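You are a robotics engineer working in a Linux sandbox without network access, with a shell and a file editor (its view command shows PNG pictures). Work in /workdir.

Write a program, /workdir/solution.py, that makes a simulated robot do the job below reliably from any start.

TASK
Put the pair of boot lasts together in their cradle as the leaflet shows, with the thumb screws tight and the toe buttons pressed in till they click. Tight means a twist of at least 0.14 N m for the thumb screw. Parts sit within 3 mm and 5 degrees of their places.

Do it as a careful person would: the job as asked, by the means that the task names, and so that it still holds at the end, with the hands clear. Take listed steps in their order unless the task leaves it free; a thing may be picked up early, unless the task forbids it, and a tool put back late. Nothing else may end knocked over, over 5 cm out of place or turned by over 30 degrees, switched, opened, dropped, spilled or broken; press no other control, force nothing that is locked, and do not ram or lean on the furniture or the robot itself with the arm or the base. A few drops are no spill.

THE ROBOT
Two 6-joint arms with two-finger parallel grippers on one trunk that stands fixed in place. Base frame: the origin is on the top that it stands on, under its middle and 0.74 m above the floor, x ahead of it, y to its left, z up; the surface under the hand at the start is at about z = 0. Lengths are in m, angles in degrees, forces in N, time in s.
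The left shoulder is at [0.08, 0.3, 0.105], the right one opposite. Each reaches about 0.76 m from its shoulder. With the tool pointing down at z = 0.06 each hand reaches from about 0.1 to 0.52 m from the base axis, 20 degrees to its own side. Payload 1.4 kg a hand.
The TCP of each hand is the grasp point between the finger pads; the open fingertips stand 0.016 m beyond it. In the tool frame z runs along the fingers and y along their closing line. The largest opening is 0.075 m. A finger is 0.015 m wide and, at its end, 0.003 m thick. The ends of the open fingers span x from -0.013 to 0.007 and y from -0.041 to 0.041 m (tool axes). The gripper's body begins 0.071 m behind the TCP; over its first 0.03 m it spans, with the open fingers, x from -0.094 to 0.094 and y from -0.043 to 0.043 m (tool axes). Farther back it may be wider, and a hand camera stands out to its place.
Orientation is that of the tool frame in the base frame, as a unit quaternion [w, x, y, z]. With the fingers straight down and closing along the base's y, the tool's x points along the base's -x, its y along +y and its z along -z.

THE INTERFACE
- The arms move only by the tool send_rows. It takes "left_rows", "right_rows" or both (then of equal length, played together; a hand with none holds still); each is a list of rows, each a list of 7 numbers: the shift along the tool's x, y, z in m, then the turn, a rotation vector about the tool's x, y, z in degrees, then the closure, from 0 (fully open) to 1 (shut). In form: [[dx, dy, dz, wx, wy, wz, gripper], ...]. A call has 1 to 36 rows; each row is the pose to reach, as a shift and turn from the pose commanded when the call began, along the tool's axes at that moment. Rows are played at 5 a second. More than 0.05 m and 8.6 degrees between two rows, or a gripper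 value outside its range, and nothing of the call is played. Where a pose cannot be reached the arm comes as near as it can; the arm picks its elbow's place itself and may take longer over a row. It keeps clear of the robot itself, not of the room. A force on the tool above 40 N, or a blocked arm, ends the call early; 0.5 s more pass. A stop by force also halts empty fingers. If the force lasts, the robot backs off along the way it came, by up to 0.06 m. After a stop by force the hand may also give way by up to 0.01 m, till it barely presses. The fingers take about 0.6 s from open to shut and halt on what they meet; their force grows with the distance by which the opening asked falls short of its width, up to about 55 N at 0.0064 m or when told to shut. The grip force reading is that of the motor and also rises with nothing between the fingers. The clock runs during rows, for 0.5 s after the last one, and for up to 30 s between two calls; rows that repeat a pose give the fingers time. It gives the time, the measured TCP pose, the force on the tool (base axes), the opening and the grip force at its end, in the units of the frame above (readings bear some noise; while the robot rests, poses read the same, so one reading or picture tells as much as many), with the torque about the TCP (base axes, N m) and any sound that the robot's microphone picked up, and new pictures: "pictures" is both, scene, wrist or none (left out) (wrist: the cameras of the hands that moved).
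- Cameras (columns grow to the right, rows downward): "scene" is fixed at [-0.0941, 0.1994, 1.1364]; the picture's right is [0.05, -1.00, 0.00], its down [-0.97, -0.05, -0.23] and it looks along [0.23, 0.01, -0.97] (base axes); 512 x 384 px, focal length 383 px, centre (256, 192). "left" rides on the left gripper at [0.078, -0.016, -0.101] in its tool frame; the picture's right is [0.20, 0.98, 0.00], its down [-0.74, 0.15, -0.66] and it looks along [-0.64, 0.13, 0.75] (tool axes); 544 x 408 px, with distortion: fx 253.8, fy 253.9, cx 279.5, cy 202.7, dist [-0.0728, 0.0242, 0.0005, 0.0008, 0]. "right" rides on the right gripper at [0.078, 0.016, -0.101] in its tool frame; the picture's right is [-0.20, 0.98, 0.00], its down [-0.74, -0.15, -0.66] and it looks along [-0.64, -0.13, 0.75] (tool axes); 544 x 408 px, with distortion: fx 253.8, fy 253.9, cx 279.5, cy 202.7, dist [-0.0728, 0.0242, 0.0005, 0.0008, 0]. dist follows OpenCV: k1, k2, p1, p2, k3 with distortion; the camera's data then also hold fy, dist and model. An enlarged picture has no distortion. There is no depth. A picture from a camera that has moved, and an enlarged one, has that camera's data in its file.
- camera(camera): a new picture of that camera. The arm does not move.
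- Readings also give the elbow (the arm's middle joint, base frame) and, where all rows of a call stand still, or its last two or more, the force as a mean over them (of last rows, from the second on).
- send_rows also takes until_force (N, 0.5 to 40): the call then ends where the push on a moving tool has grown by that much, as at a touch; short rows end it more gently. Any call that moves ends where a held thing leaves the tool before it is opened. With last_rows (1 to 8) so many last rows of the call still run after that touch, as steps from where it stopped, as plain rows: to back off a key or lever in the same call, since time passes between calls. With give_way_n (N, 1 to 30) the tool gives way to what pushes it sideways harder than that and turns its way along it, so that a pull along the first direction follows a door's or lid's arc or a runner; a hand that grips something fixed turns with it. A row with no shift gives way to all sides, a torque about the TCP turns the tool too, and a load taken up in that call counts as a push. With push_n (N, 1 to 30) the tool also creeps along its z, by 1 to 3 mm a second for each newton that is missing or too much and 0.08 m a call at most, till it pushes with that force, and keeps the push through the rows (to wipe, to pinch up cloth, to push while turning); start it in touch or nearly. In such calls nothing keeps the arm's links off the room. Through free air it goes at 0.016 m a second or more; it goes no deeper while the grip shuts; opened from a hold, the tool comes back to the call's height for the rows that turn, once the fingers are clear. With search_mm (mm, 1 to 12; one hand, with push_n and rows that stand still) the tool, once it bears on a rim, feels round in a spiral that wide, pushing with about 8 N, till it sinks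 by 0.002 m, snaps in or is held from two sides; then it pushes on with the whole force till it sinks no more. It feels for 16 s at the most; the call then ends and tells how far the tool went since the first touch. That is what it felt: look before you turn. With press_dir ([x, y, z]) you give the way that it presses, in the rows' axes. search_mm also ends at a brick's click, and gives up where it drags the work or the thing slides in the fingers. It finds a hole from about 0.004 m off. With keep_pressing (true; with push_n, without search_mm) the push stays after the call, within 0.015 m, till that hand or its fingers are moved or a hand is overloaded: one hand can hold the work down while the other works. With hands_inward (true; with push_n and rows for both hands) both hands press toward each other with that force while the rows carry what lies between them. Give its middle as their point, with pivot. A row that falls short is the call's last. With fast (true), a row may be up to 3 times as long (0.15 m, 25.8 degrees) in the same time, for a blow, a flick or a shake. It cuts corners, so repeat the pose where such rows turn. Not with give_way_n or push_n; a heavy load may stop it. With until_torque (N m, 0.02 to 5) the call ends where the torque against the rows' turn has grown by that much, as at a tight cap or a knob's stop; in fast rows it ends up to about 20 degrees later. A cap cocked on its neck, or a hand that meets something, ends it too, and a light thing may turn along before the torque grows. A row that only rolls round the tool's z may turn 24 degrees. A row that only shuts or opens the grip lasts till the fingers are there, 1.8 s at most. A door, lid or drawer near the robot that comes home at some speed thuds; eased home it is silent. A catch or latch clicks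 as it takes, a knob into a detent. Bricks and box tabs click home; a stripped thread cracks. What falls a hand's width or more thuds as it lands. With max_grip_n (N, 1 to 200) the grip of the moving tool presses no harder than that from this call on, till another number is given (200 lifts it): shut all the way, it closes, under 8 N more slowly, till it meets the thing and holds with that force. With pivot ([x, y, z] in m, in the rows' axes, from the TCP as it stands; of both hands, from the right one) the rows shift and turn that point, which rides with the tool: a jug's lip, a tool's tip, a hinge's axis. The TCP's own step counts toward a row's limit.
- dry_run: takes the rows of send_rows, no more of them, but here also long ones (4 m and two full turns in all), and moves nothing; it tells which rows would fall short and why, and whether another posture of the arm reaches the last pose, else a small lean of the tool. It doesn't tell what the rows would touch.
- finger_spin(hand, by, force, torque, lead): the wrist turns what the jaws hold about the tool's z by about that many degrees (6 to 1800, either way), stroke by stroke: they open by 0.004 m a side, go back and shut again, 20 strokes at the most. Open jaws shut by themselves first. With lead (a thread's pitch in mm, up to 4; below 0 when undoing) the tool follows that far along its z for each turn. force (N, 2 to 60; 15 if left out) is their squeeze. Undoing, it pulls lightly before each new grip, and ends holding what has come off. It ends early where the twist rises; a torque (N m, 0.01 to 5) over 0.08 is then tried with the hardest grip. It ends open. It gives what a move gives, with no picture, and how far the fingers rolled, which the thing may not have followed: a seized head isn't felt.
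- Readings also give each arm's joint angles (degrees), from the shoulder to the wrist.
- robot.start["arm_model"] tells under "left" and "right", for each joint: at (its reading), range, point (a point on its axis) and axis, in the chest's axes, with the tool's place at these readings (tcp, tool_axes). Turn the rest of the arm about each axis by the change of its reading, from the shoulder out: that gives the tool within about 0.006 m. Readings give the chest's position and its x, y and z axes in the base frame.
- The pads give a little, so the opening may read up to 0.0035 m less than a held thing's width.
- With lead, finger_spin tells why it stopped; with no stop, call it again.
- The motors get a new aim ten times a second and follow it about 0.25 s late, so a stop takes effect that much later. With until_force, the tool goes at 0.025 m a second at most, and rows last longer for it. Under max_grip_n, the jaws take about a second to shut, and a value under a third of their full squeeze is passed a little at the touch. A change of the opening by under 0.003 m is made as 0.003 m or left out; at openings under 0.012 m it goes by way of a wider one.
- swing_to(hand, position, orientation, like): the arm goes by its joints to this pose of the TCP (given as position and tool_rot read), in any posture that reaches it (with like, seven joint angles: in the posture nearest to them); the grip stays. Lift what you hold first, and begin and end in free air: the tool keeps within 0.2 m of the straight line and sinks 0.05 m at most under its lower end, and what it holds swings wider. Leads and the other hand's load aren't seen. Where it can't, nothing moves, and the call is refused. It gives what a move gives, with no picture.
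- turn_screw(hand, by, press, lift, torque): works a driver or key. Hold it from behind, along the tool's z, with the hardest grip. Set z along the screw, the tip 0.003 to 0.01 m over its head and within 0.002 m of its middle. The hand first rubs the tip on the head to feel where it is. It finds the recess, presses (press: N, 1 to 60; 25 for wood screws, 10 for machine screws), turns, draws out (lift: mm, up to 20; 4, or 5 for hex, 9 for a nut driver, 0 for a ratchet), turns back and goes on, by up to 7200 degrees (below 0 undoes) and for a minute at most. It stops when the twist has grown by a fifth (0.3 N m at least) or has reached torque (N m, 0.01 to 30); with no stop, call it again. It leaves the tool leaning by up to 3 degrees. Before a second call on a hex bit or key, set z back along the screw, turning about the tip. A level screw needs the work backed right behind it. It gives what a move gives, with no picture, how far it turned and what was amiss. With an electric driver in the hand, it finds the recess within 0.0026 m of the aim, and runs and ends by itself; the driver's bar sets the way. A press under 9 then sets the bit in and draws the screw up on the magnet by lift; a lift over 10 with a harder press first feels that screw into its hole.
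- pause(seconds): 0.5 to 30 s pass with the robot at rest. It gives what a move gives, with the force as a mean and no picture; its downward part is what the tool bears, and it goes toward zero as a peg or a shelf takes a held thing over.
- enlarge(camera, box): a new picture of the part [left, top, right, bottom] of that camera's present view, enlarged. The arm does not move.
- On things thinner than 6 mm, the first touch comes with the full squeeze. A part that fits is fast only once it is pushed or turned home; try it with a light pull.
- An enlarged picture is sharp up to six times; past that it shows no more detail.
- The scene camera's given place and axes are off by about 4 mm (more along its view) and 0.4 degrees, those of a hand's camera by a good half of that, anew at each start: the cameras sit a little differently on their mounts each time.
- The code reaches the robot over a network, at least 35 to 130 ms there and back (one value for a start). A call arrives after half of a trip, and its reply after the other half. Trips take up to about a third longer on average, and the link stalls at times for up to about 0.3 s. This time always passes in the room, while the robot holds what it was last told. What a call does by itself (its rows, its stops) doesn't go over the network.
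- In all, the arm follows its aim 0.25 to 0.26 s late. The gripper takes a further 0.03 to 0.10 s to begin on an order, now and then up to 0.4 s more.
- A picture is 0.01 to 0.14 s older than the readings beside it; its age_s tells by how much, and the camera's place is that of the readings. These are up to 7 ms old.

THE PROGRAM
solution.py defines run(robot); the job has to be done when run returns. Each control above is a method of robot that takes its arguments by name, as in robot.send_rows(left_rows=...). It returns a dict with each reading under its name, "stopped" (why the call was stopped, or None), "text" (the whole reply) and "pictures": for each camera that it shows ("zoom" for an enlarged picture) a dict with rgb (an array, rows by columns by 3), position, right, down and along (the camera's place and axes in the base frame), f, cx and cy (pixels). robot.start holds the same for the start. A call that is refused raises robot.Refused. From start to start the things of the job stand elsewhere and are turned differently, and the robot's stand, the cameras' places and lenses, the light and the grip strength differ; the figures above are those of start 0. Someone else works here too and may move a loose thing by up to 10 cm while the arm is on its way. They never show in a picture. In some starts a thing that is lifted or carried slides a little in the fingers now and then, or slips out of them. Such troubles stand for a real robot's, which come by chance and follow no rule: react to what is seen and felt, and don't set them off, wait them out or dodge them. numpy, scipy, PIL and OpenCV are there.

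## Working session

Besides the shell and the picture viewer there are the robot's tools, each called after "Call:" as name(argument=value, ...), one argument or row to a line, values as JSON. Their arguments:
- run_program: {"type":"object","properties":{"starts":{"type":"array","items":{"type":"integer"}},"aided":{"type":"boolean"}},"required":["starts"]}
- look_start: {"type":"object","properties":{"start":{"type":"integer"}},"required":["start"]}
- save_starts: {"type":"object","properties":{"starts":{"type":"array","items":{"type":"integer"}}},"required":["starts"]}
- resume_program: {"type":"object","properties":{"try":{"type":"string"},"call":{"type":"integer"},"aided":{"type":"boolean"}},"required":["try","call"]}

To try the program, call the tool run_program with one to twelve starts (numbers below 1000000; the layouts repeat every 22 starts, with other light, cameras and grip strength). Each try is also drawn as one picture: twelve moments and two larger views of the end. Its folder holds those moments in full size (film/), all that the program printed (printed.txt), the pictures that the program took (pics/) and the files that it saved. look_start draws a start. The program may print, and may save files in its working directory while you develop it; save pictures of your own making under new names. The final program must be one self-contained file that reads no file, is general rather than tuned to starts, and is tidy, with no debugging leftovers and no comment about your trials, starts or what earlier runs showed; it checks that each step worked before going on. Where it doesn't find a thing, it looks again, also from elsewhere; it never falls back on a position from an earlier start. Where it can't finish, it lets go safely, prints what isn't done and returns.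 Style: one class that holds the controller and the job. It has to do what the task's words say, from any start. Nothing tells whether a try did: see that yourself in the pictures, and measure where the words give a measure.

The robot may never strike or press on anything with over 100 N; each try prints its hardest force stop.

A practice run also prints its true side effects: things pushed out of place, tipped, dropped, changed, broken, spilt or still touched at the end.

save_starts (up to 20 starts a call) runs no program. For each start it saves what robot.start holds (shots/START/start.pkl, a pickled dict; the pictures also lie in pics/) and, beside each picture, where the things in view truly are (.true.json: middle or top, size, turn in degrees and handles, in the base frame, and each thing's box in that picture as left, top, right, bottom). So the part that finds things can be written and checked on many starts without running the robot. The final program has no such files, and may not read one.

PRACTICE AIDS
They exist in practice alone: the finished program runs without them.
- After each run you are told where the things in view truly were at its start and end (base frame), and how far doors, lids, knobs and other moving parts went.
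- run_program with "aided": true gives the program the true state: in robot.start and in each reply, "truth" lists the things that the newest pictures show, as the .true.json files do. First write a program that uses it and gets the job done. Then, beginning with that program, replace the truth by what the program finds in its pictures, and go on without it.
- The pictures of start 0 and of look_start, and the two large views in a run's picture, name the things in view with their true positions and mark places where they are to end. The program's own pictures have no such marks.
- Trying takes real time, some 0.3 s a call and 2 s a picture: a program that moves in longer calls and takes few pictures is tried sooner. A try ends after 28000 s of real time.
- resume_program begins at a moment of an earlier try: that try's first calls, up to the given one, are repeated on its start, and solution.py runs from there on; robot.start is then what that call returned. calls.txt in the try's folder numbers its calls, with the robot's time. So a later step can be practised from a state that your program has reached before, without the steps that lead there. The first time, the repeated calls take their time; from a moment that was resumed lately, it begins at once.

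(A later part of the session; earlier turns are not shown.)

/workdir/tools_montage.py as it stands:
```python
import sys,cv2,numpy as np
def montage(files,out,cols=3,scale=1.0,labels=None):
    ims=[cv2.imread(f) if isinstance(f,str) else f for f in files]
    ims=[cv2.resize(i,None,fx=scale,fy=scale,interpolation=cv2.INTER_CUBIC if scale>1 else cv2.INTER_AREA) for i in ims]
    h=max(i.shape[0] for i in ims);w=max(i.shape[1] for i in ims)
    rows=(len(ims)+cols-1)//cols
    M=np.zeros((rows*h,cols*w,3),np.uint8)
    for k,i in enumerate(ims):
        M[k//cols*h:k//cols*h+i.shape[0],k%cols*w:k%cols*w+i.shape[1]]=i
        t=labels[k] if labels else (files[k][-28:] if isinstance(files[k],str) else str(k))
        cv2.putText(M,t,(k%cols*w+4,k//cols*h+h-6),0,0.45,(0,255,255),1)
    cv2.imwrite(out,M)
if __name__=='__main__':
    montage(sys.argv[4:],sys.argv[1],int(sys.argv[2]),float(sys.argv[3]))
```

```bash
cd /workdir; cat src/f_search.py
```

```text
    # ------------------------------------------------------------------------------- looking

    def photograph(self, source):
        """A new picture; it also tells more of how the table's colour looks to this camera."""
        view = self.view_of(source, self.robot.camera(camera=source.name)['pictures'][source.name])
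        places = CELLS[8:68:2, 20:158:2].reshape(-1, 3)
        places = places[(seen_at(view, view.open, places) > 0) & (self.support(places) == 0)]
        if len(places) > 50 and len(source.samples) < 12:
            samples = sample(shades(view), project(view, apply(inverse(view.camera), places))[None])[0]
            source.samples.append(samples[(norm(samples[:, :2] - [0.06, -0.18]) < 0.16) & (samples[:, 2] > 4)])
            samples = np.concatenate(source.samples + [source.table[None]])
            source.table = np.median(samples, 0)
            for width in (0.06, 0.04, 0.03):
                source.table = np.exp(-(norm((samples - source.table)[:, :2]) / width) ** 2) @ np.c_[
                    samples, np.ones(len(samples))]
                source.table = source.table[:3] / source.table[3]
        return view

    def zoom(self, view, points):
        """An enlarged picture round these points of the room, or None if it would show no more than the view."""
        pixels = project(view, apply(inverse(view.camera), points))
        pixels = pixels[in_picture(view, pixels, 0)]
        if len(pixels) == 0:
            return None
        low, high = pixels.min(0), pixels.max(0)
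        half = view.size / 2 * max(1 / 5, np.max((high - low + 24) / view.size))
        if half[0] > 0.4 * view.size[0]:
            return None
        middle = np.clip((low + high) / 2, half, view.size - half)
        box = np.r_[np.ceil(middle - half), np.floor(middle + half)].astype(int).tolist()
        reply = self.robot.enlarge(camera=view.source.name, box=box)
        return self.view_of(view.source, reply['pictures']['zoom'])

    def showing(self, view, thing, place):
        """Shares of a thing's telling surface that show its own colour and the ground's; zeros if it is hidden."""
        points = thing.shape.points
        if thing.kind == 'screw' or thing.kind == 'thimble' and (view.camera @ place)[2, 2] > 0.5:
            points = points[points[:, 2] > (-5 if thing.kind == 'screw' else 3.5) * MM]
        points = apply(place, points[::1 + len(points) // 250])
        shown = in_picture(view, project(view, points)) & ~hidden(points, self.blockers(view, thing, place))
        if shown.mean() < (0.1 if thing.kind not in PROFILES else 0.3):
            return 0, 0
        points = apply(view.camera, points[shown])
        own = tint(view, 'grey' if thing.kind == 'thimble' else thing.colour)
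        return seen_at(view, own, points).mean(), seen_at(view, ground(view), points).mean()

    def least_share(self, view):
        """How much of an outline has to match: more while the camera's aim is in doubt."""
        return 0.4 if self.aim_doubt(view) < 1.5 else 0.55

    def convincing(self, view, thing, fit):
        if fit is None or fit.share < self.least_share(view) or fit.matched.sum() < 14:
            return False
        own, bare = self.showing(view, thing, fit.place)
        return bare < 0.5 or own > 0.2 if thing.kind == 'thimble' else own > 0.5 or thing.kind == 'cradle'

    def track(self, view, things):
        """Follow things in a view, the largest first, and give up those that have left their place."""
        seen = []
        for thing in sorted(things, key=lambda thing: -len(thing.shape.points)):
            fit = self.measure(view, thing)
            if self.convincing(view, thing, fit):
                self.absorb(view, thing, fit)
                seen.append(thing.name)
            elif fit and thing.holder is None and (thing.kind in BLOCKS or thing.kind in PROFILES and not thing.seated):
                if self.aim_doubt(view) < 1 and self.showing(view, thing, self.expect(view, thing)[0])[1] > 0.7:
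                    self.lose(thing)
        return seen

    def register(self, view):
        """Fit the cradle and the blocks in it, or else round it, as one thing: this finds an aim that is far off."""
        blocks, edges = [part for part in self.known() if part.kind in BLOCKS and part.holder is None], []
        seated = [part for part in blocks if part.seated]
        for thing in [self.cradle] + (seated or blocks) if blocks and view.source is not self.scene else []:
            place, local = self.expect(view, thing)[0], inverse(self.cradle.pose) @ thing.pose
            points, directions = outline(view, thing, place, self.blockers(view, thing, place))
            edges += list(zip(apply(local, points), directions @ local[:3, :3].T))
        if len(edges) < 200:
            return
        work = Record(kind='work', colour='work', edges=np.array(edges))
        place, effect = self.expect(view, self.cradle)
        doubt, best = effect @ self.doubt @ effect.T, None
        for lengths, angles in ((1, 0.3), (4, 1.2), (8, 2.5)):
            fit = fit_edges(view, work, place, 1.5 * doubt + spread(lengths, angles), None)
            if fit and (best is None or fit.share > best.share + 0.05):
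                best = fit
            if best and best.share > GOOD_SHARE or view.camera[2, 3] < 0.4 * norm(place[:3, 3]):
                break
        if best and best.share > self.least_share(view):
            miss, looseness = to_screw(best.place @ inverse(place)), spread(0.8, 0.2) if seated else spread(3, 0.7)
            surprise = miss @ np.linalg.solve(doubt + looseness, miss)
            slot = view.source.slot[OFFSET]
            self.doubt[slot, slot] += np.clip(surprise / 15 - 1, 0, 10) * 0.1
            (surprise > 15 or best.share < 0.55) and self.log('reg', lengths, best.share, surprise, to_twist(inverse(place) @ best.place) / np.r_[[MM] * 3, [DEGREE] * 3])
            self.absorb(view, self.cradle, best, looseness)

    def observe(self, source):
        """Take a picture, follow what is known in it and seek what is not."""
        view = self.photograph(source)
        self.register(view)
        view.seen = self.track(view, self.known())
        source.sightings += bool(view.seen)
        self.views = self.views[-20:] + [view]
        self.unmapped.append(view)
        if self.cradle.pose is None:
            self.seek_cradle(view)
        elif source is not self.scene:
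            self.seek_blocks()
            self.seek_small_parts(view)
            self.tick_off(view)
        self.map_room()
        return view

    # ------------------------------------------------------------------------------- the map of the table

    def support(self, places):
        """Height of the table or the cradle under these places."""
        if self.cradle.pose is None:
            return np.zeros(places.shape[:-1])
        return cradle_heights(apply(inverse(self.cradle.pose), places))

    def map_room(self):
        """Room is clear where a well-aimed picture shows the ground through it, and where known things lie.

        The wall on the left stands where the pictures, the steep ones above all, no longer show table.
        """
        aimed = [self.cradle.pose is not None and self.aim_doubt(view) < 0.9 for view in self.unmapped]
        for view in [view for view, good in zip(self.unmapped, aimed) if good]:
            fixed = view.source is self.scene
            plate = silhouette(view, apply(inverse(view.camera) @ self.cradle.pose, self.cradle.shape.triangles))
            bare = cv2.medianBlur(np.maximum(tint(view, 'table'), ground(view) & cv2.dilate(plate, np.ones((7, 7)))), 3)
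            bare = cv2.erode(bare & view.open, np.ones((7, 7) if fixed else (3, 3)))
            points = layers(ROOM_LEVELS)
            seen, distances = seen_at(view, bare, points) > 0.5, norm(points - view.camera[:3, 3])
            self.clear |= seen & (fixed | (distances < 0.65))
            votes = (3 * seen[0] - seen_at(view, view.open, points[0])) * view.camera[2, 3] / distances[0] ** 2
            votes *= (fixed | (distances[0] < 0.65)) & (np.abs(CELLS[..., 0] - 0.22) < 0.24)
            self.table_votes += votes.sum(0)
            slope = np.linspace(0.03, 0.09, 7)[:, None, None] * [1, 0, LEAFLET_SLOPE] + CELLS[0] * [0, 1, 0]
            self.no_leaflet |= seen_at(view, bare, slope + [self.far + 0.015, 0, 0]).mean(0) > 0.55
        self.unmapped = [view for view, good in zip(self.unmapped, aimed) if not good][-8:]
        for thing in self.known():
            if thing.holder is None:
                self.clear |= footprint(apply(thing.pose, thing.shape.points))
        self.wall = CELLS[0, self.table_votes > 12, 1].max(initial=0.4) + CELL / 2
        self.clutter = None

    def leaflet_columns(self):
        possible = ~self.no_leaflet & (CELLS[0, :, 1] < self.wall)
        return cv2.morphologyEx(np.uint8(possible), cv2.MORPH_OPEN, np.ones((19, 1)))[:, 0] > 0

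    def under_leaflets(self):
        return (CELLS[..., 0] > self.far + 0.02) & self.leaflet_columns() & self.no_leaflet.any()

    def clutter_points(self):
        """Points on what may stand about besides the parts: small things, the sloping leaflets, the back wall."""
        if self.clutter is None:
            filled = np.logical_and.accumulate(~self.clear)
            inner = np.stack([cv2.erode(layer.astype(np.uint8), np.ones((3, 3))) > 0 for layer in filled])
            inner &= np.r_[filled[1:], filled[:1] & False]
            slopes = grid(np.arange(0, 0.2, 0.008), CELLS[0, self.leaflet_columns(), 1])
            self.clutter = np.r_[layers(ROOM_LEVELS + 4 * MM - self.daring)[filled & ~inner],
                                 np.reshape(self.snags, (-1, 3)) - [0, 0, self.daring],
                                 np.c_[slopes + [self.far, 0], slopes[:, 0] * LEAFLET_SLOPE],
                                 grid([self.far + 0.28], CELLS[0, ::3, 1], np.arange(0, 0.5, 0.024))]
        return self.clutter

    # ------------------------------------------------------------------------------- finding things

    def seek_cradle(self, view):
        """The cradle is the large brown rectangle before the robot."""
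        points = layers([PLATE_TOP * MM])
        evidence = seen_at(view, tint(view, 'brown') & view.open, points)
        evidence -= seen_at(view, tint(view, 'table') & view.open, points)
        evidence *= (points[..., 0] > -0.03) & (points[..., 0] < 0.6)
        places = grid(np.arange(-0.176, 0.18, CELL), np.arange(-0.144, 0.15, CELL), [0])
        inside = np.all(np.abs(places[:, :2]) < PLATE * MM, 1)
        score, place = next(best_matches(np.float32(evidence), np.where(inside, 1, -0.4) / inside.sum(), places,
                                         range(-24, 25, 3)))[0]
        if score < 0.3:
            return
        doubt = self.aim_doubt(view)
        self.put(self.cradle, place, (10 + 5 * doubt, 10 + 5 * doubt, 0.3), (0.05, 0.05, 3 + doubt))
        if self.track(view, [self.cradle]) or view.source is self.scene:
            self.far = apply(self.cradle.pose, self.cradle.shape.sparse)[:, 0].max()
        else:
            self.cradle.pose = None

    def missing(self, kinds):
        return [part for part in self.parts if part.pose is None and part.kind in kinds]

    def seek_blocks(self):
        """Match the missing blocks to the room that looks green from every side, and check them by their edges."""
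        views = [view for view in self.views if self.missing(BLOCKS) and view.source is not self.scene
                 and self.aim_doubt(view) < 1.5]
        if not views:
            return
        points = layers(BLOCK_LEVELS)
        green, other = np.zeros((2, *points.shape[:-1]), np.float32)
        for view in views:
            covered = [apply(inverse(view.camera) @ self.world_pose(part), part.shape.triangles)
                       for part in self.known() if part.kind in BLOCKS]
            view.usable = view.open & ~silhouette(view, np.concatenate(covered + [np.zeros((0, 3, 3))]))
            view.unexplained = cv2.morphologyEx(np.uint8(tint(view, 'green') & view.usable > 128) * 255, cv2.MORPH_OPEN,
                                                np.ones((5, 5)))
            weight = ramp(norm(points - view.camera[:3, 3]), 0.8, 0.3)
            green += weight * seen_at(view, tint(view, 'green') & view.usable, points)
            other += weight * seen_at(view, (ground(view) | tint(view, 'pale')) & view.usable, points)
        evidence = (green - 2 * other) / (green + 2 * other + 0.2)
        for part in self.known():
            if part.kind in BLOCKS and part.holder is None:
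                evidence[:, footprint(apply(part.pose, part.shape.points))] = -0.5
        for part in self.missing(BLOCKS):
            if part.last_seen is not None and self.seek_fallen(part, views, green - 2 * other):
                return self.seek_blocks()
        for kind, pair in ((kind, self.pair(kind)) for kind in BLOCKS if self.missing([kind])):
            for matches in best_matches(evidence, *block_template(self.missing([kind])[0].shape), range(0, 360, 10)):
                matches = [place for score, place in matches if score > max(0.4, 0.75 * matches[0][0])
                           and self.support(apply(place, pair[0].shape.sparse)).mean() < MM]
                if matches and self.check_block(pair, matches, views):
                    return self.seek_blocks()

    def seek_fallen(self, part, views, greenness):
        """A block that was dropped may lie anyhow: try where the newest view and others show green, and its seat."""
        points = layers(BLOCK_LEVELS)
        greenness = np.stack([cv2.blur(layer, (4, 4)) for layer in greenness]) * ~self.under_leaflets()
        greenness *= ramp(norm(points - part.last_seen), 0.8, 0.2) * seen_at(views[-1], views[-1].unexplained, points)
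        for _ in range(3):
            spot = points.reshape(-1, 3)[greenness.argmax()]
            if greenness.max() > 0.8 and self.check_fallen(part, views, self.outlined(part, views, spot), 4, 0.6):
                return True
            greenness[norm(points[..., :2] - spot[:2]) < 0.08] = 0
        perches = self.seat(part) @ shift(0, 0, 7 * MM) @ turn(Y, -12)
        perches = perches @ from_twist(self.random.normal(size=(4, 6)) * [0.008, 0.008, 0.002, 0.05, 0.05, 0.2])
        near = part.kind == 'instep' and norm((self.seat(part)[:3, 3] - part.last_seen)[:2]) < 0.15
        return near and self.check_fallen(part, views, perches, 7, 0.68)

    def outlined(self, part, views, spot):
        """A few poses, all unlike, in which a block has the outlines that a patch of green shows in several views."""
        planes, places = [[(0, 0, -1, -self.support(spot[None])[0], 1)] * 3], []
        for view in sorted(views, key=lambda view: norm(view.camera[:3, 3] - spot)):
            patches = np.uint8(cv2.connectedComponents(view.unexplained)[1])
            met = np.round(255 * seen_at(view, patches, spot + grid(*[[-0.015, 0, 0.015]] * 3)))
< truncated lines 245-248 >
...fallen?', spot, len(planes) - 1)
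        for place in fit_planes(part.shape, np.concatenate(planes), self.random) if len(planes) > 2 else []:
            if all(norm(rotation_vector(inverse(place) @ old)) > 20 * DEGREE for old in places):
                places.append(place)
        return places[:4]

    def check_fallen(self, part, views, places, slack, needed):
        """Fit a block near each place in the two views that show most of it; keep the best fit if it convinces."""
        outcomes = []
        for place in places:
            points = apply(place, 0.85 * part.shape.sparse)
            merit = [seen_at(view, view.usable // 4 + view.open // 2, points).mean() ** 3
                     / norm(view.camera[:3, 3] - place[:3, 3]) for view in views]
            best = [views[i] for i in np.argsort(merit)[-2:]]
            fits = [self.try_at(view, part, place, slack, 1.25 * slack) for view in best]
            if len(fits) == 2 and all(self.convincing(view, part, fit) for view, fit in zip(best, fits)):
                first, second = (apply(view.camera @ fit.place, part.shape.sparse) for view, fit in zip(best, fits))
                self.log('   ', np.array([fit.share for fit in fits]), -place[2, :3], place[:3, 3] / MM, norm(first - second).max() / MM)
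                share = np.mean([fit.share for fit in fits]) - 6 * norm(first - second).max()
                outcomes.append((share, best[1], fits[1]))
        share, view, fit = max(outcomes, key=lambda outcome: outcome[0], default=[0] * 3)
        if share > needed:
            self.put(part, view.camera @ fit.place, (10, 10, 5), 5)
            self.absorb(view, part, fit)
        return share > needed

    def pair(self, kind):
        return [part for part in self.parts if part.kind == kind]

    def check_block(self, pair, matches, views):
        """Fit both mirror forms at the best matches, in the views that show most; keep the one that convinces."""
        tried, outcomes = [], []
        for place in matches:
            if len(tried) == 5 or any(norm(rotation_vector(inverse(place) @ old)) < 25 * DEGREE for old in tried):
                continue
            tried.append(place)
            points = apply(place, 0.85 * pair[0].shape.sparse)
            shown = np.array([seen_at(view, tint(view, 'green') & view.open, points).mean() for view in views])
            merit = ramp(shown, 0.45, 0.85) / [norm(view.camera[:3, 3] - place[:3, 3]) for view in views]
            best = [views[i] for i in np.argsort(-merit)[:2] if merit[i] > max(1, 0.6 * merit.max())]
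            for part in pair if any(view is late for view in best for late in views[-2:]) else []:
                fits = [self.try_at(view, part, place, (5, 5, 0.3), (0.2, 0.2, 7)) for view in best]
                shares = [fit.share if self.convincing(view, part, fit) else 0 for view, fit in zip(best, fits)]
                if max(shares) > 0:
                    chosen = int(np.argmax(shares))
                    outcomes.append((np.mean(shares), part, best[chosen], fits[chosen]))
        outcomes.sort(key=lambda outcome: -outcome[0])
        if not outcomes:
            return False
        self.log(pair[0].kind, [(o[1].name[0], round(float(o[0]), 2)) for o in outcomes])
        share, part, view, fit = outcomes[0]
        if share < (0.55 if part.last_seen is None else 0.65) or part.holder or part.seated or any(
                rival is not part and other > share - 0.12 for other, rival, *_ in outcomes):
            return False
        if part.pose is not None:
            part.pose = None
            return False
        self.put(part, level(view.camera @ fit.place, 0), (10, 10, 0.2), (0.1, 0.1, 5))
        self.absorb(view, part, fit)
        return True

    def seek_small_parts(self, view):
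        """Enlarge each patch that may be a missing small part, and try the part there in each way it can rest."""
        for part in {part.colour: part for part in self.missing(PROFILES) if self.aim_doubt(view) < 1.5}.values():
            for clue in CLUES[part.kind][:1 + self.surveyed]:
                patches = np.uint8(tint(view, clue.tint or part.colour) > 128)
                _, _, stats, middles = cv2.connectedComponentsWithStats(patches)
                for pixel, area in zip(middles[1:], stats[1:, 4]):
                    wanted = [other for other in self.missing(PROFILES) if other.colour == part.colour]
                    spot = at_height(view, pixel, (clue.rests[0][1] + 3) * MM)
                    distance = norm(spot - view.camera[:3, 3])
                    if (wanted and 0.3 < area * (distance / MM / view.focal) ** 2 / clue.area < 3.3 and distance < 0.55
                            and self.promising(view, part, clue, spot)):
                        close = self.zoom(view, spot + grid(*[[-1, 1]] * 2, [0]) * 1.1 * norm(part.shape.points).max())
                        if not self.check_small_part(close or view, wanted[0], clue, spot):
                            self.dismissed.append((clue, part.colour, spot, distance))

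    def promising(self, view, part, clue, spot):
        """Whether a patch is worth a closer look: its surroundings fit, and it is neither known nor dismissed."""
        core, rim, around = (spot + circle(0, 0, 0, size) * MM for size in (2, 8, 16 + clue.area // 300 * 6))
        if seen_at(view, view.open, around).mean() < 0.85 or seen_at(view, ground(view), around).mean() < 0.25:
            return False
        if clue.tint == 'hollow':
            dark, bright = (seen_at(view, view.rgb[..., 1], ring) for ring in (core, rim))
            if np.percentile(dark, 85) > 0.6 * np.percentile(bright, 15) or seen_at(
                    view, tint(view, 'green'), rim).mean() > 0.4:
                return False
        distance = norm(spot - view.camera[:3, 3])
        tries = sum(1 if distance < 0.75 * far else 1.5 for old, colour, there, far in self.dismissed
                    if old is clue and colour == part.colour and norm(there - spot) < 0.015)
        twins = [apply(self.world_pose(other), other.shape.sparse) for other in self.known()
                 if other.colour == part.colour]
        return tries < 3 and all(norm(points[:, :2] - spot[:2]).min() >= 0.012 for points in twins)

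    def resting(self, part, clue, view, pixel):
        """Poses in which a small part may rest with its telling patch on a pixel."""
        for tilt, height in clue.rests:
            spot = at_height(view, pixel, height * MM)
            spot = at_height(view, pixel, height * MM + self.support(spot[None])[0])
            for yaw in range(0, 360, 24) if 0 < tilt < 180 else [0]:
                place = shift(*spot) @ turn(Z, yaw) @ turn(Y, tilt) @ shift(0, 0, clue.rise * MM)
                if part.kind != 'button' and 0 < tilt < 180:
                    length = part.shape.points[:, 2].min() + 0.003
                    head, tip = self.support(apply(place, np.array([[0, 0, 0], [0, 0, length]])))
                    place = place @ turn(Y, (head - tip) / length / DEGREE)
                yield place

    def proven(self, clue, fit):
        """Whether a fit holds also in the places that tell a small part from things like it."""
        heights = fit.points[:, 2] / MM
        tests = {'hollow': [(heights > 3.5, 0.55)], 'grey': [(heights > -4.5, 0.48), (heights < -7, 0.55)],
                 None: [(heights < -7, 0.35)]}[clue.tint]
        return all(fit.matched[where].sum() >= share * where.sum() for where, share in tests)

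    def check_small_part(self, view, part, clue, spot):
        """Whether a small part is at a spot. A button that is seen from an end doesn't show which way it points."""
        pixel = project(view, apply(inverse(view.camera), spot[None]))[0]
        tried = [(self.try_at(view, part, place, (clue.slack, clue.slack, 2.5), (2, 2, 9)), place)
                 for place in self.resting(part, clue, view, pixel)]
        tried = [(fit, place) for fit, place in tried if self.convincing(view, part, fit) and self.proven(clue, fit)]
        fit, place = max(tried, key=lambda pair: (pair[0].matched - 0.3).sum(), default=(None, None))
        self.log(part.name, clue.tint, spot, fit and round(fit.share, 2), len(tried))
        if fit is None or fit.share < 0.48:
            return False
        sideways = abs(unit(fit.place[:3, 3]) @ fit.place[:3, 2]) < 0.7
        part.endwise = part.kind == 'button' and abs(place[2, 2]) < 0.5 and not sideways
        if part.endwise and part.last_seen is not None:
            return True
        even = np.ptp(self.support(apply(place, part.shape.points))) == 0 and place[2, 3] < 0.055
        self.put(part, place, (15, 15, 0.5 if even else 3), (1, 1, 30) if even else (6, 6, 30))
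        self.absorb(view, part, fit)
        return True

    def log(self, *items):
        pass

    # ------------------------------------------------------------------------------- where to look from

    def lookouts(self, arm, room, around=None):
        """Random free postures of an arm with closed fingers; near a place in the room if one is given."""
        q = self.random.uniform([-150, -35, 25, 15, 40, -110], [150, 60, 150, 84, 140, 110], (20000, 6))
        q = q[self.within_limits(arm, q) > 3]
        tools = self.tool(arm, q)
        cameras = tools @ self.mount(arm)
        keep = (cameras[:, 2, 2] < -0.35) & (tools[:, 2, 3] > room.floor + 0.04) & (tools[:, 1, 3] < self.wall)
        if around is not None:
            seen = apply(inverse(cameras), around[None])[:, 0]
            keep &= (seen[:, 2] > 0.7 * norm(seen)) & (seen[:, 1] < 0)
            keep &= norm(seen) <= np.sort(norm(seen[keep]))[:900].max(initial=0)
        q = q[keep][:1500]
        return q[self.gaps(arm, q, room, self.carried(arm, 0.0)).min(1) > 0.025][:500]

    def sight(self, arm, postures, points):
        """Pixels to the millimetre at which each posture's camera would show each point; 0 where it would not."""
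        cameras = self.tool(arm, postures) @ self.mount(arm)
        seen = apply(inverse(cameras), points).astype(np.float32)
        depth = np.maximum(seen[..., 2], 0.02)
        across, down = seen[..., 0] / depth, seen[..., 1] / depth
        shown = (np.abs(across) < 0.9) & (down > -0.68) & (down < np.minimum(0.35, 1.2 * np.abs(across) - 0.3))
        spheres = [(0.06, 0.3 * side, z, 0.045) for side in (1, -1) for z in (0.03, 0.1)]
        spheres += [(-0.27 * z, 0, z, 0.045) for z in (0.03, 0.1, 0.17)]
        spheres += [(*centre, radius) for thing in self.known() if thing.kind in BLOCKS and thing.holder is None
                    for centre, radius in zip(apply(thing.pose, BULK[thing.kind][:, :3]), BULK[thing.kind][:, 3])]
        spheres = np.array(spheres)
        spheres = spheres[np.max(norm(spheres[:, None, :3] - points), 1) > 1.3 * spheres[:, 3]]
        own, radii = self.arm_spheres(arm, postures, np.zeros((0, 4)))
        centres = apply(inverse(cameras), np.concatenate([np.tile(spheres[:, :3], (len(own), 1, 1)), own[:, :3]], 1))
        distance, rays = norm(seen), unit(seen)
        for centre, radius in zip(np.moveaxis(centres.astype(np.float32), 1, 0), np.r_[spheres[:, 3], radii]):
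            along = (rays @ centre[..., None])[..., 0]
            shown &= (along < 0) | (along > distance) | (np.sum(centre ** 2, -1)[:, None] - along ** 2 > radius ** 2)
        steepness = np.clip((cameras[:, None, 2, 3] - points[:, 2]) / distance, 0, 1)
        return shown * 0.254 / distance * np.sqrt(steepness)

    def tick_off(self, view):
        """Places need less searching once a picture has shown them, above all if it showed them bare."""
        shown = ramp(self.sight(view.source, self.true_posture(view.source)[None], PLACES)[0], 0.25, 0.7)
        bare = seen_at(view, cv2.erode(ground(view) & view.open, np.ones((9, 9))), PLACES)
        self.unsearched *= 1 - shown * (0.4 + 0.55 * bare) * (self.aim_doubt(view) < 1.5)

    def scan(self, arm, places, needs, count, enough=lambda: False, around=None):
        """Look at places from up to so many sides, each time from where most of the present needs are met."""
        used = []
        while len(used) < count and not enough():
            self.set_opening(arm, 0.0)
            room = self.room(arm, floor=SAFE_HEIGHT if self.missing(BLOCKS) else 0.05)
            postures, weights = self.lookouts(arm, room, around), needs()
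            wanted = np.flatnonzero(weights > 0.3 * np.quantile(weights, 0.97) * self.random.random(len(weights)))
            if len(wanted) == 0 or len(postures) == 0:
                return
            wanted = self.random.permutation(wanted)[:500]
            gains = ramp(self.sight(arm, postures, places[wanted]), 0.25, 0.75) @ weights[wanted]
            cameras = self.tool(arm, postures) @ self.mount(arm)
            for camera in used:
                gains *= ramp(norm(cameras[:, :3, 3] - camera[:3, 3]) + 0.2 * norm(cameras[:, :3, 2] - camera[:3, 2]),
                              0.04, 0.2)
            order = np.argsort(-gains / (1.5 + np.abs(postures - arm.q) @ JOINT_LEVERS))[:4]
            if gains[order[0]] < 0.03 * weights[wanted].sum() or not any(
                    self.travel(arm, postures[i], room) for i in order):
                return
            used.append(self.observe(arm).camera)

    def employ(self, arm):
        """Get an arm ready to work: the other one is parked, and this one has seen enough to know how it stands."""
        self.park(self.other(arm))
        self.busy = arm
        marks = np.concatenate([apply(thing.pose, thing.shape.sparse[::4]) for thing in self.known()
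                                if thing.holder is None])
        self.scan(arm, marks, lambda: np.ones(len(marks)), 5, lambda: arm.sightings >= 2)

    def find_cradle(self):
        self.observe(self.scene)
        ahead = (np.abs(PLACES[:, :2] - [0.3, 0]) < [0.15, 0.5]).all(1)
        for arm in self.arms:
            self.scan(arm, PLACES, lambda: 1.0 * ahead, 8, lambda: self.cradle.pose is not None)
            self.park(arm)
        return self.cradle.pose is not None

    def search(self, likely, enough, rounds=3):
        """Search the table with either arm till enough is found; likely weighs the places."""
        def needs():
            taken = footprint(np.concatenate([apply(thing.pose, thing.shape.points) for thing in self.known()
                                              if thing.kind in BLOCKS] + [CELLS[0, :1]]))
            taken |= self.under_leaflets()
            return self.unsearched * likely * ~taken[cells_under(PLACES)] * (PLACES[:, 1] < self.wall + 0.06)

        for _ in range(rounds):
            for arm in sorted(self.arms, key=lambda arm: -arm.side * (likely @ PLACES[:, 1])):
                if enough():
                    return
                self.employ(arm)
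                self.scan(arm, PLACES, needs, 12, enough)
            if not enough():
                self.unsearched, likely = np.sqrt(self.unsearched) + 0.1, likely + 0.05
```

```bash
cd /workdir; grep -n "stand_points\|def hand_spheres\|ARM_SPHERES\|def guard_gap\|def leeway\|def sphere_points" src/*.py; sed -n '/^def hand_spheres/,/^def guard_gap/p' src/b_shapes.py | head -120; cat dev/t41.py; cat dev/x8.py; cat dev/rec.py
```

```text
src/b_shapes.py:231:def hand_spheres(side, opening):
src/b_shapes.py:241:def leeway(spheres):
src/b_shapes.py:251:ARM_SPHERES = {1: np.array([(0, 0, z, 44) for z in (140, 200, 264)]) * MM,
src/b_shapes.py:256:def sphere_points(spheres):
src/b_shapes.py:261:def stand_points():
src/b_shapes.py:280:def guard_gap(q):
src/d_state.py:69:        self.stand = stand_points()
src/e_motion.py:8:        groups = {6: in_hand, **ARM_SPHERES}
src/g_plan.py:26:        needed = np.r_[leeway(spheres) - self.daring / 9, [0.011] * sum(map(len, ARM_SPHERES.values())), 0]
def hand_spheres(side, opening):
    """Spheres (x, y, z, radius) in the tool frame that cover the hand and its camera."""
    half = opening / MM / 2
    rows = ((14, 2, (-2, 1.5, 5)), (9, 3, (4, -2, -8)), (2, 4, (3, -6, -15)), (-8, 6, (1, -12, -24)),
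            (-20, 8, (-1, -18, -36)), (-34, 11, (-4, -28, -52)), (-48, 10, (-80,)), (-58, 14, (-7, -40, -76)))
    fingers = [(x, sign * (half + radius), z, radius) for z, radius, xs in rows for x in xs for sign in (1, -1)]
    body = [(x, y, -86, 22) for x in (-12, -44, -74) for y in (-25, 25)]
    return np.array(fingers + body + [(-44, 0, -120, 37), (85, -16 * side, -108, 21), (40, -8 * side, -115, 14)]) * MM


def leeway(spheres):
    """The gap that the hand's spheres need: the farther from the fingertips, the less sure their place."""
    return 0.5 * MM + 0.035 * norm(spheres[:, :3] - [0, 0, 0.012])


# Spheres that stand for the blocks where they may hide something.
BULK = {'heel': np.array([(-30, 0, 30, 38), (-10, 0, 70, 36), (35, 0, 25, 38)]) * MM,
        'fore': np.array([(-25, 0, 18, 44), (25, 0, 8, 42)]) * MM, 'instep': np.array([(-8, 0, 14, 38)]) * MM}

# Spheres that cover the upper arm, the forearm and the wrist, by link.
ARM_SPHERES = {1: np.array([(0, 0, z, 44) for z in (140, 200, 264)]) * MM,
               2: np.array([(x, 0, 60, radius) for x, radius in ((45, 45), (115, 33), (180, 33), (245, 42))]) * MM,
               3: np.array([(0, 0, -74, 40), (52, 0, -65, 36)]) * MM}


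def sphere_points(spheres):
    directions = unit(grid(*[np.linspace(-1, 1, 6)] * 3))
    return thin((spheres[:, None, :3] + spheres[:, None, 3:] * directions).reshape(-1, 3), 8 * MM)


def stand_points():
    """The feet of the two arms and the camera post between them."""
    spheres = [(-0.27 * z, 0, z, 0.03) for z in np.arange(0.1, 0.7, 0.025)]
    spheres += [(0, 0, z, 0.047) for z in (0, 0.025, 0.05, 0.07)]
    spheres += [(0.06, 0.3 * side, z, 0.04) for side in (1, -1) for z in (0, 0.025, 0.05, 0.08, 0.105)]
    plates = [grid(np.linspace(0.024, 0.096, 13), side * np.linspace(0.2, 0.4, 34), [0.003]) for side in (1, -1)]
    return np.concatenate([sphere_points(np.array(spheres))] + plates)


def segment_distance(points, start, end):
    along = np.subtract(end, start)
    return norm(points - start - np.clip((points - start) @ along / (along @ along), 0, 1)[..., None] * along)


# The robot keeps a stouter hand than the true one off its own body; these spheres stand for it.
GUARDED = np.array([(1, -2, 4, 23), (-19, -2, -28, 32), (-18, 1, -74, 53), (-65, -1, -76, 53), (-44, 0, -163, 46),
                    (89, -20, -111, 25), (18, -4, -78, 25)]) * MM


def guard_gap(q):
from lib import *
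J=loadJ('036_start7/J_668.pkl');p=J.parts[9];print(p.pose[:3,3],p.pose[2,2],J.cradle.pose[:3,3],J.snags,[a.parked for a in J.arms])
for a in J.arms:print(a.errors[:6].round(1),a.errors[FOOT].round(3),len(a.barred),a.sightings)
for J.daring in (0,.026):
  for h in '01':
    J.clutter=None;os.environ['H']=h;print('hold',h,J.daring);why(J,p,3)
cv2.imwrite('../tmp/m.png',mapimg(J))
def go(R):
    J=LastAssembler(R);attach(J,R)
    complete=J.complete
    def c(p):complete(p);snap(J,R,p.name)
    J.complete=c
    J.work()


import pickle, time
np.set_printoptions(precision=3,suppress=True,linewidth=170)
class Rec:
    "logs all calls"
    def __init__(s,robot):
        s.r=robot;s.start=robot.start;s.Refused=robot.Refused;s.log=[];s.tag='';s.truth={};s.lines=[];s.base=0;s.limit=2000;s.time=0;s.add('start',{},robot.start)
    def add(s,n,kw,r):
        for th in r.get('truth') or []:
            key=[k for k,t in s.truth.items() if t['name']==th['name'] and (np.linalg.norm(np.subtract(t['centre'],th['centre']))<.01 or th['name'] not in('thumb screw','steel thimble','leaflet','black tread block'))]
            s.truth[key[0] if key else len(s.truth)]=th
        e=dict(r);e['call']=n;e['kw']=kw;e['tag']=s.tag;e.pop('arm_model',None)
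        e['pictures']={k:{**p,'rgb':cv2.imencode('.png',p['rgb'])[1]} for k,p in (r.get('pictures') or {}).items()}
        s.log.append(e);s.time=r.get('time',s.time)
    def dry_run(s,**kw):
        r=s.r.dry_run(**kw);s.log.append({'call':'dry_run','kw':{},'pictures':{},'text':r['text']});return r
    def __getattr__(s,n):
        def f(**kw):
            if s.time>s.limit:raise SystemExit('time limit')
            r=getattr(s.r,n)(**kw);s.add(n,kw,r)
            if (r.get('stopped') or 'out of reach' in r['text']) and 'until_torque' not in kw:s.stops=s.__dict__.get('stops',0)+1;s.stops<6 and print('STOP',len(s.log)-1,s.tag,r.get('stopped'),[l[:150] for l in r['text'].split('\n') if 'reach' in l][:1])
            return r
        return f
    def save(s): pickle.dump((s.log,list(s.truth.values())),open('log.pkl','wb'));open('lines.txt','w').write('\n'.join(s.lines)+'\n')
def run(robot):
    R=Rec(robot)
    try: go(R)
    except SystemExit as e:print(e)
    finally: R.save()
def fmt(a):
    if isinstance(a,np.ndarray):return '['+' '.join('%.1f'%x if abs(a).max()>1.5 else '%.2f'%x if abs(a).max()>.03 else '%.4f'%x for x in a.ravel())+']'
    if isinstance(a,(float,np.floating)):return '%.3g'%a
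    if isinstance(a,(tuple,list)):return '('+' '.join(map(fmt,a))+')'
    return str(a)
def attach(J,R,quiet=()):
    def log(*a):
        line='%d %s'%(len(R.log)-1+R.base,' '.join(map(fmt,a)));R.lines.append(line)
    J.log=log;J.robot=R
    def absorb(view,thing,fit,*a):
        R.log[-1].setdefault('fits',[]).append((thing.name,project(view,apply(fit.place,fit.points)).astype(np.float16),fit.matched.astype(np.float16)))
        LastAssembler.absorb(J,view,thing,fit,*a)
    J.absorb=absorb
def snap(J,R,name):
    lg=J.__dict__.pop('log',None);ab=J.__dict__.pop('absorb');J.robot=None;v,u=J.views,J.unmapped;J.views=J.unmapped=[]
    pickle.dump({k:v for k,v in J.__dict__.items() if not callable(v)},open('J_%d.pkl'%(len(R.log)-1+R.base),'wb'));J.robot=R;J.log=lg;J.absorb=ab;J.views,J.unmapped=v,u;lg('snap',name,'t',round(R.time))
def restore(R,path):
    J=LastAssembler(R);fresh=J.parts;J.__dict__.update(pickle.load(open(path,'rb')));R.base=int(path.split('_')[-1][:-4]);J.views=[];J.unmapped=[]
    for p,f in zip(J.parts,fresh):p.shape,p.holds=f.shape,f.holds;p.cover=J.parts[4+(p.side<0)];p.__dict__.setdefault('last_seen',None);p.__dict__.setdefault('endwise',False)
    for a in J.arms:a.__dict__.setdefault('barred',[]);a.__dict__.setdefault('load',0);a.__dict__.setdefault('parked',PARKED[a.name])
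    attach(J,R);return J
```

```bash
cd /workdir/dev; cat ed.py; sed -n '/^def why/,/^def [a-z]*(/p' lib.py | head -60; export OMP_NUM_THREADS=1 OPENBLAS_NUM_THREADS=1; timeout 300 python3 t41.py 2>&1 | cut -c1-220 | head -70
```

```text
def edit(p,*pairs):
    if isinstance(pairs[0],str):pairs=[pairs]
    p='/workdir/src/'+p if '/' not in p else p
    s=open(p).read()
    for a,b in pairs:
        assert s.count(a)==1,(p,s.count(a),a)
        s=s.replace(a,b)
    open(p,'w').write(s)
def between(p,a,b,new):
    p='/workdir/src/'+p if '/' not in p else p
    s=open(p).read();i=s.index(a);j=s.index(b,i) if b else len(s);open(p,'w').write(s[:i]+new+s[j:])
def append(p,new):
    open('/workdir/src/'+p,'a').write(new)
def why(J,p,n=6,tools=None,rise=LIFT,arms=None):
    h=p.holds[int(os.environ.get('H',0))];room=J.room((arms or J.arms)[0],without=p,parked=True)
    if tools is None:tools=(spins_of(p,p.pose[None],15)[0][:,None]@h.grasps).reshape(-1,4,4)
    tools=tools[tools[:,2,2]<-.2]
    for arm in arms or J.arms:
        room=J.room(arm,without=p,parked=True);sp=hand_spheres(arm.side,h.opening*MM);needed=.5*MM+.035*np.r_[norm(sp[:,:3]-[0,0,.012]),[.3]*9,-1/70]
        q=np.stack([J.postures(arm,t) for t in (tools,J.leaned(arm,tools@shift(0,0,-h.back*MM)),J.leaned(arm,shift(0,0,rise*MM)@tools))],1);s=J.within_limits(arm,q)
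        ok=np.flatnonzero(s.min(1)>-8)
        if not len(ok):print(arm.name,'unreachable');continue
        g=J.gaps(arm,q[ok].reshape(-1,6),room,sp).reshape(len(ok),3,-1)-needed
        for j in np.argsort(-np.minimum(g.min((1,2))*1000,(s[ok].min(1)-3)))[:n]:
            k,i=np.unravel_index(g[j].argmin(),g[j].shape);c=J.arm_spheres(arm,q[ok[j],k],sp)[0][min(i,len(sp)+8)]
            print(arm.name[0],angs(tools[ok[j]]),q[ok[j],0].round(),'spare',s[ok[j]].round(),'slack %.1f'%(g[j].min()*1000),'way',k,(sp[i]*1000).round() if i<len(sp) else 'link%d'%(i-len(sp)),'at',(c*1000).round(),'vs',(room.tree.data[room.tree.query(c)[1]]*1000).round())
def overlay(e,p):
[-0.006  0.319  0.037] 0.9998724066055519 [0.285 0.136 0.   ] [] [array([ 0., 18., 32., 70., 90.,  0.]), array([ 20., -10.,  60.,  70.,  90.,   0.])]
[ 0.3  0.3 -0.5 -5.1 -1.7  0.1] [-0.02   0.01   0.001  0.005 -0.013 -0.   ] 0 81
[ 0.2  0.7 -0.1  2.4  2.6  4.1] [ 0.007  0.008 -0.003  0.001 -0.018  0.   ] 0 45
hold 0 0
l tilt 60 roll 0 [-152.   30.  131.   79.   94.   -1.] spare [-4. -3. -3.] slack -24.8 way 2 [  85.  -16. -108.   21.] at [-19. 359. 220.] vs [ 42. 318. 135.]
l tilt 60 roll 0 [-152.   29.  131.   79.   94.   -1.] spare [-4. -3. -4.] slack -25.1 way 2 [  85.  -16. -108.   21.] at [-18. 358. 222.] vs [ 42. 318. 135.]
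l tilt 59 roll 0 [173.  29. 131.  79.  86.   3.] spare [ 1. -0. -3.] slack -25.2 way 2 link9 at [-207.  272.  139.] vs [ 22. 292. 113.]
r tilt -59 roll 0 [103.  44.  79.   2. 115.  18.] spare [59. 64. 53.] slack -6.3 way 1 link5 at [-28.  52. 266.] vs [-47.  21. 257.]
r tilt -51 roll 0 [102.  48.  67.  18. 112.  20.] spare [47. 56. 40.] slack -6.7 way 0 [-28. -28. -34.  11.] at [ 15. 295.  86.] vs [ 22. 292.  88.]
r tilt -51 roll 0 [102.  47.  69.  17. 112.  20.] spare [49. 57. 41.] slack -6.9 way 0 [-52. -28. -34.  11.] at [ 19. 305. 107.] vs [ 22. 308. 113.]
hold 1 0
l tilt 60 roll 0 [-152.   30.  131.   79.   94.   -1.] spare [-4. -3. -3.] slack -24.8 way 2 [  85.  -16. -108.   21.] at [-19. 359. 220.] vs [ 42. 318. 135.]
l tilt 60 roll 0 [-152.   29.  131.   79.   94.   -1.] spare [-4. -3. -4.] slack -25.1 way 2 [  85.  -16. -108.   21.] at [-18. 358. 222.] vs [ 42. 318. 135.]
l tilt 59 roll 0 [173.  29. 131.  79.  86.   3.] spare [ 1. -0. -3.] slack -25.2 way 2 link9 at [-207.  272.  139.] vs [ 22. 292. 113.]
r tilt -51 roll 0 [102.  48.  67.  18. 112.  20.] spare [47. 56. 40.] slack -4.8 way 0 [-52. -24. -34.  11.] at [ 17. 310. 105.] vs [ 22. 308.  97.]
r tilt -51 roll 0 [102.  47.  69.  17. 112.  20.] spare [49. 57. 41.] slack -5.4 way 0 [-52. -24. -34.  11.] at [ 15. 306. 107.] vs [ 22. 308. 113.]
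r tilt -51 roll 0 [102.  48.  67.  18. 112.  20.] spare [47. 56. 39.] slack -5.7 way 0 [-52. -24. -34.  11.] at [ 17. 312. 103.] vs [ 22. 308.  97.]
hold 0 0.026
l tilt 60 roll 0 [-152.   30.  131.   79.   94.   -1.] spare [-4. -3. -3.] slack -24.8 way 2 [  85.  -16. -108.   21.] at [-19. 359. 220.] vs [ 42. 318. 135.]
l tilt 60 roll 0 [-152.   29.  131.   79.   94.   -1.] spare [-4. -3. -4.] slack -25.1 way 2 [  85.  -16. -108.   21.] at [-18. 358. 222.] vs [ 42. 318. 135.]
l tilt 59 roll 0 [173.  29. 131.  79.  86.   3.] spare [ 1. -0. -3.] slack -25.2 way 2 link9 at [-207.  272.  139.] vs [ 22. 292. 113.]
r tilt -59 roll 0 [103.  44.  79.   2. 115.  18.] spare [59. 64. 53.] slack -6.3 way 1 link5 at [-28.  52. 266.] vs [-47.  21. 257.]
r tilt -51 roll 0 [102.  48.  67.  18. 112.  20.] spare [47. 56. 40.] slack -6.7 way 0 [-28. -28. -34.  11.] at [ 15. 295.  86.] vs [ 22. 292.  88.]
r tilt -51 roll 0 [102.  47.  69.  17. 112.  20.] spare [49. 57. 41.] slack -6.9 way 0 [-52. -28. -34.  11.] at [ 19. 305. 107.] vs [ 22. 308. 113.]
hold 1 0.026
l tilt 60 roll 0 [-152.   30.  131.   79.   94.   -1.] spare [-4. -3. -3.] slack -24.8 way 2 [  85.  -16. -108.   21.] at [-19. 359. 220.] vs [ 42. 318. 135.]
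l tilt 60 roll 0 [-152.   29.  131.   79.   94.   -1.] spare [-4. -3. -4.] slack -25.1 way 2 [  85.  -16. -108.   21.] at [-18. 358. 222.] vs [ 42. 318. 135.]
l tilt 59 roll 0 [173.  29. 131.  79.  86.   3.] spare [ 1. -0. -3.] slack -25.2 way 2 link9 at [-207.  272.  139.] vs [ 22. 292. 113.]
r tilt -51 roll 0 [102.  48.  67.  18. 112.  20.] spare [47. 56. 40.] slack -4.8 way 0 [-52. -24. -34.  11.] at [ 17. 310. 105.] vs [ 22. 308.  97.]
r tilt -51 roll 0 [102.  47.  69.  17. 112.  20.] spare [49. 57. 41.] slack -5.4 way 0 [-52. -24. -34.  11.] at [ 15. 306. 107.] vs [ 22. 308. 113.]
r tilt -51 roll 0 [102.  48.  67.  18. 112.  20.] spare [47. 56. 39.] slack -5.7 way 0 [-52. -24. -34.  11.] at [ 17. 312. 103.] vs [ 22. 308.  97.]
```

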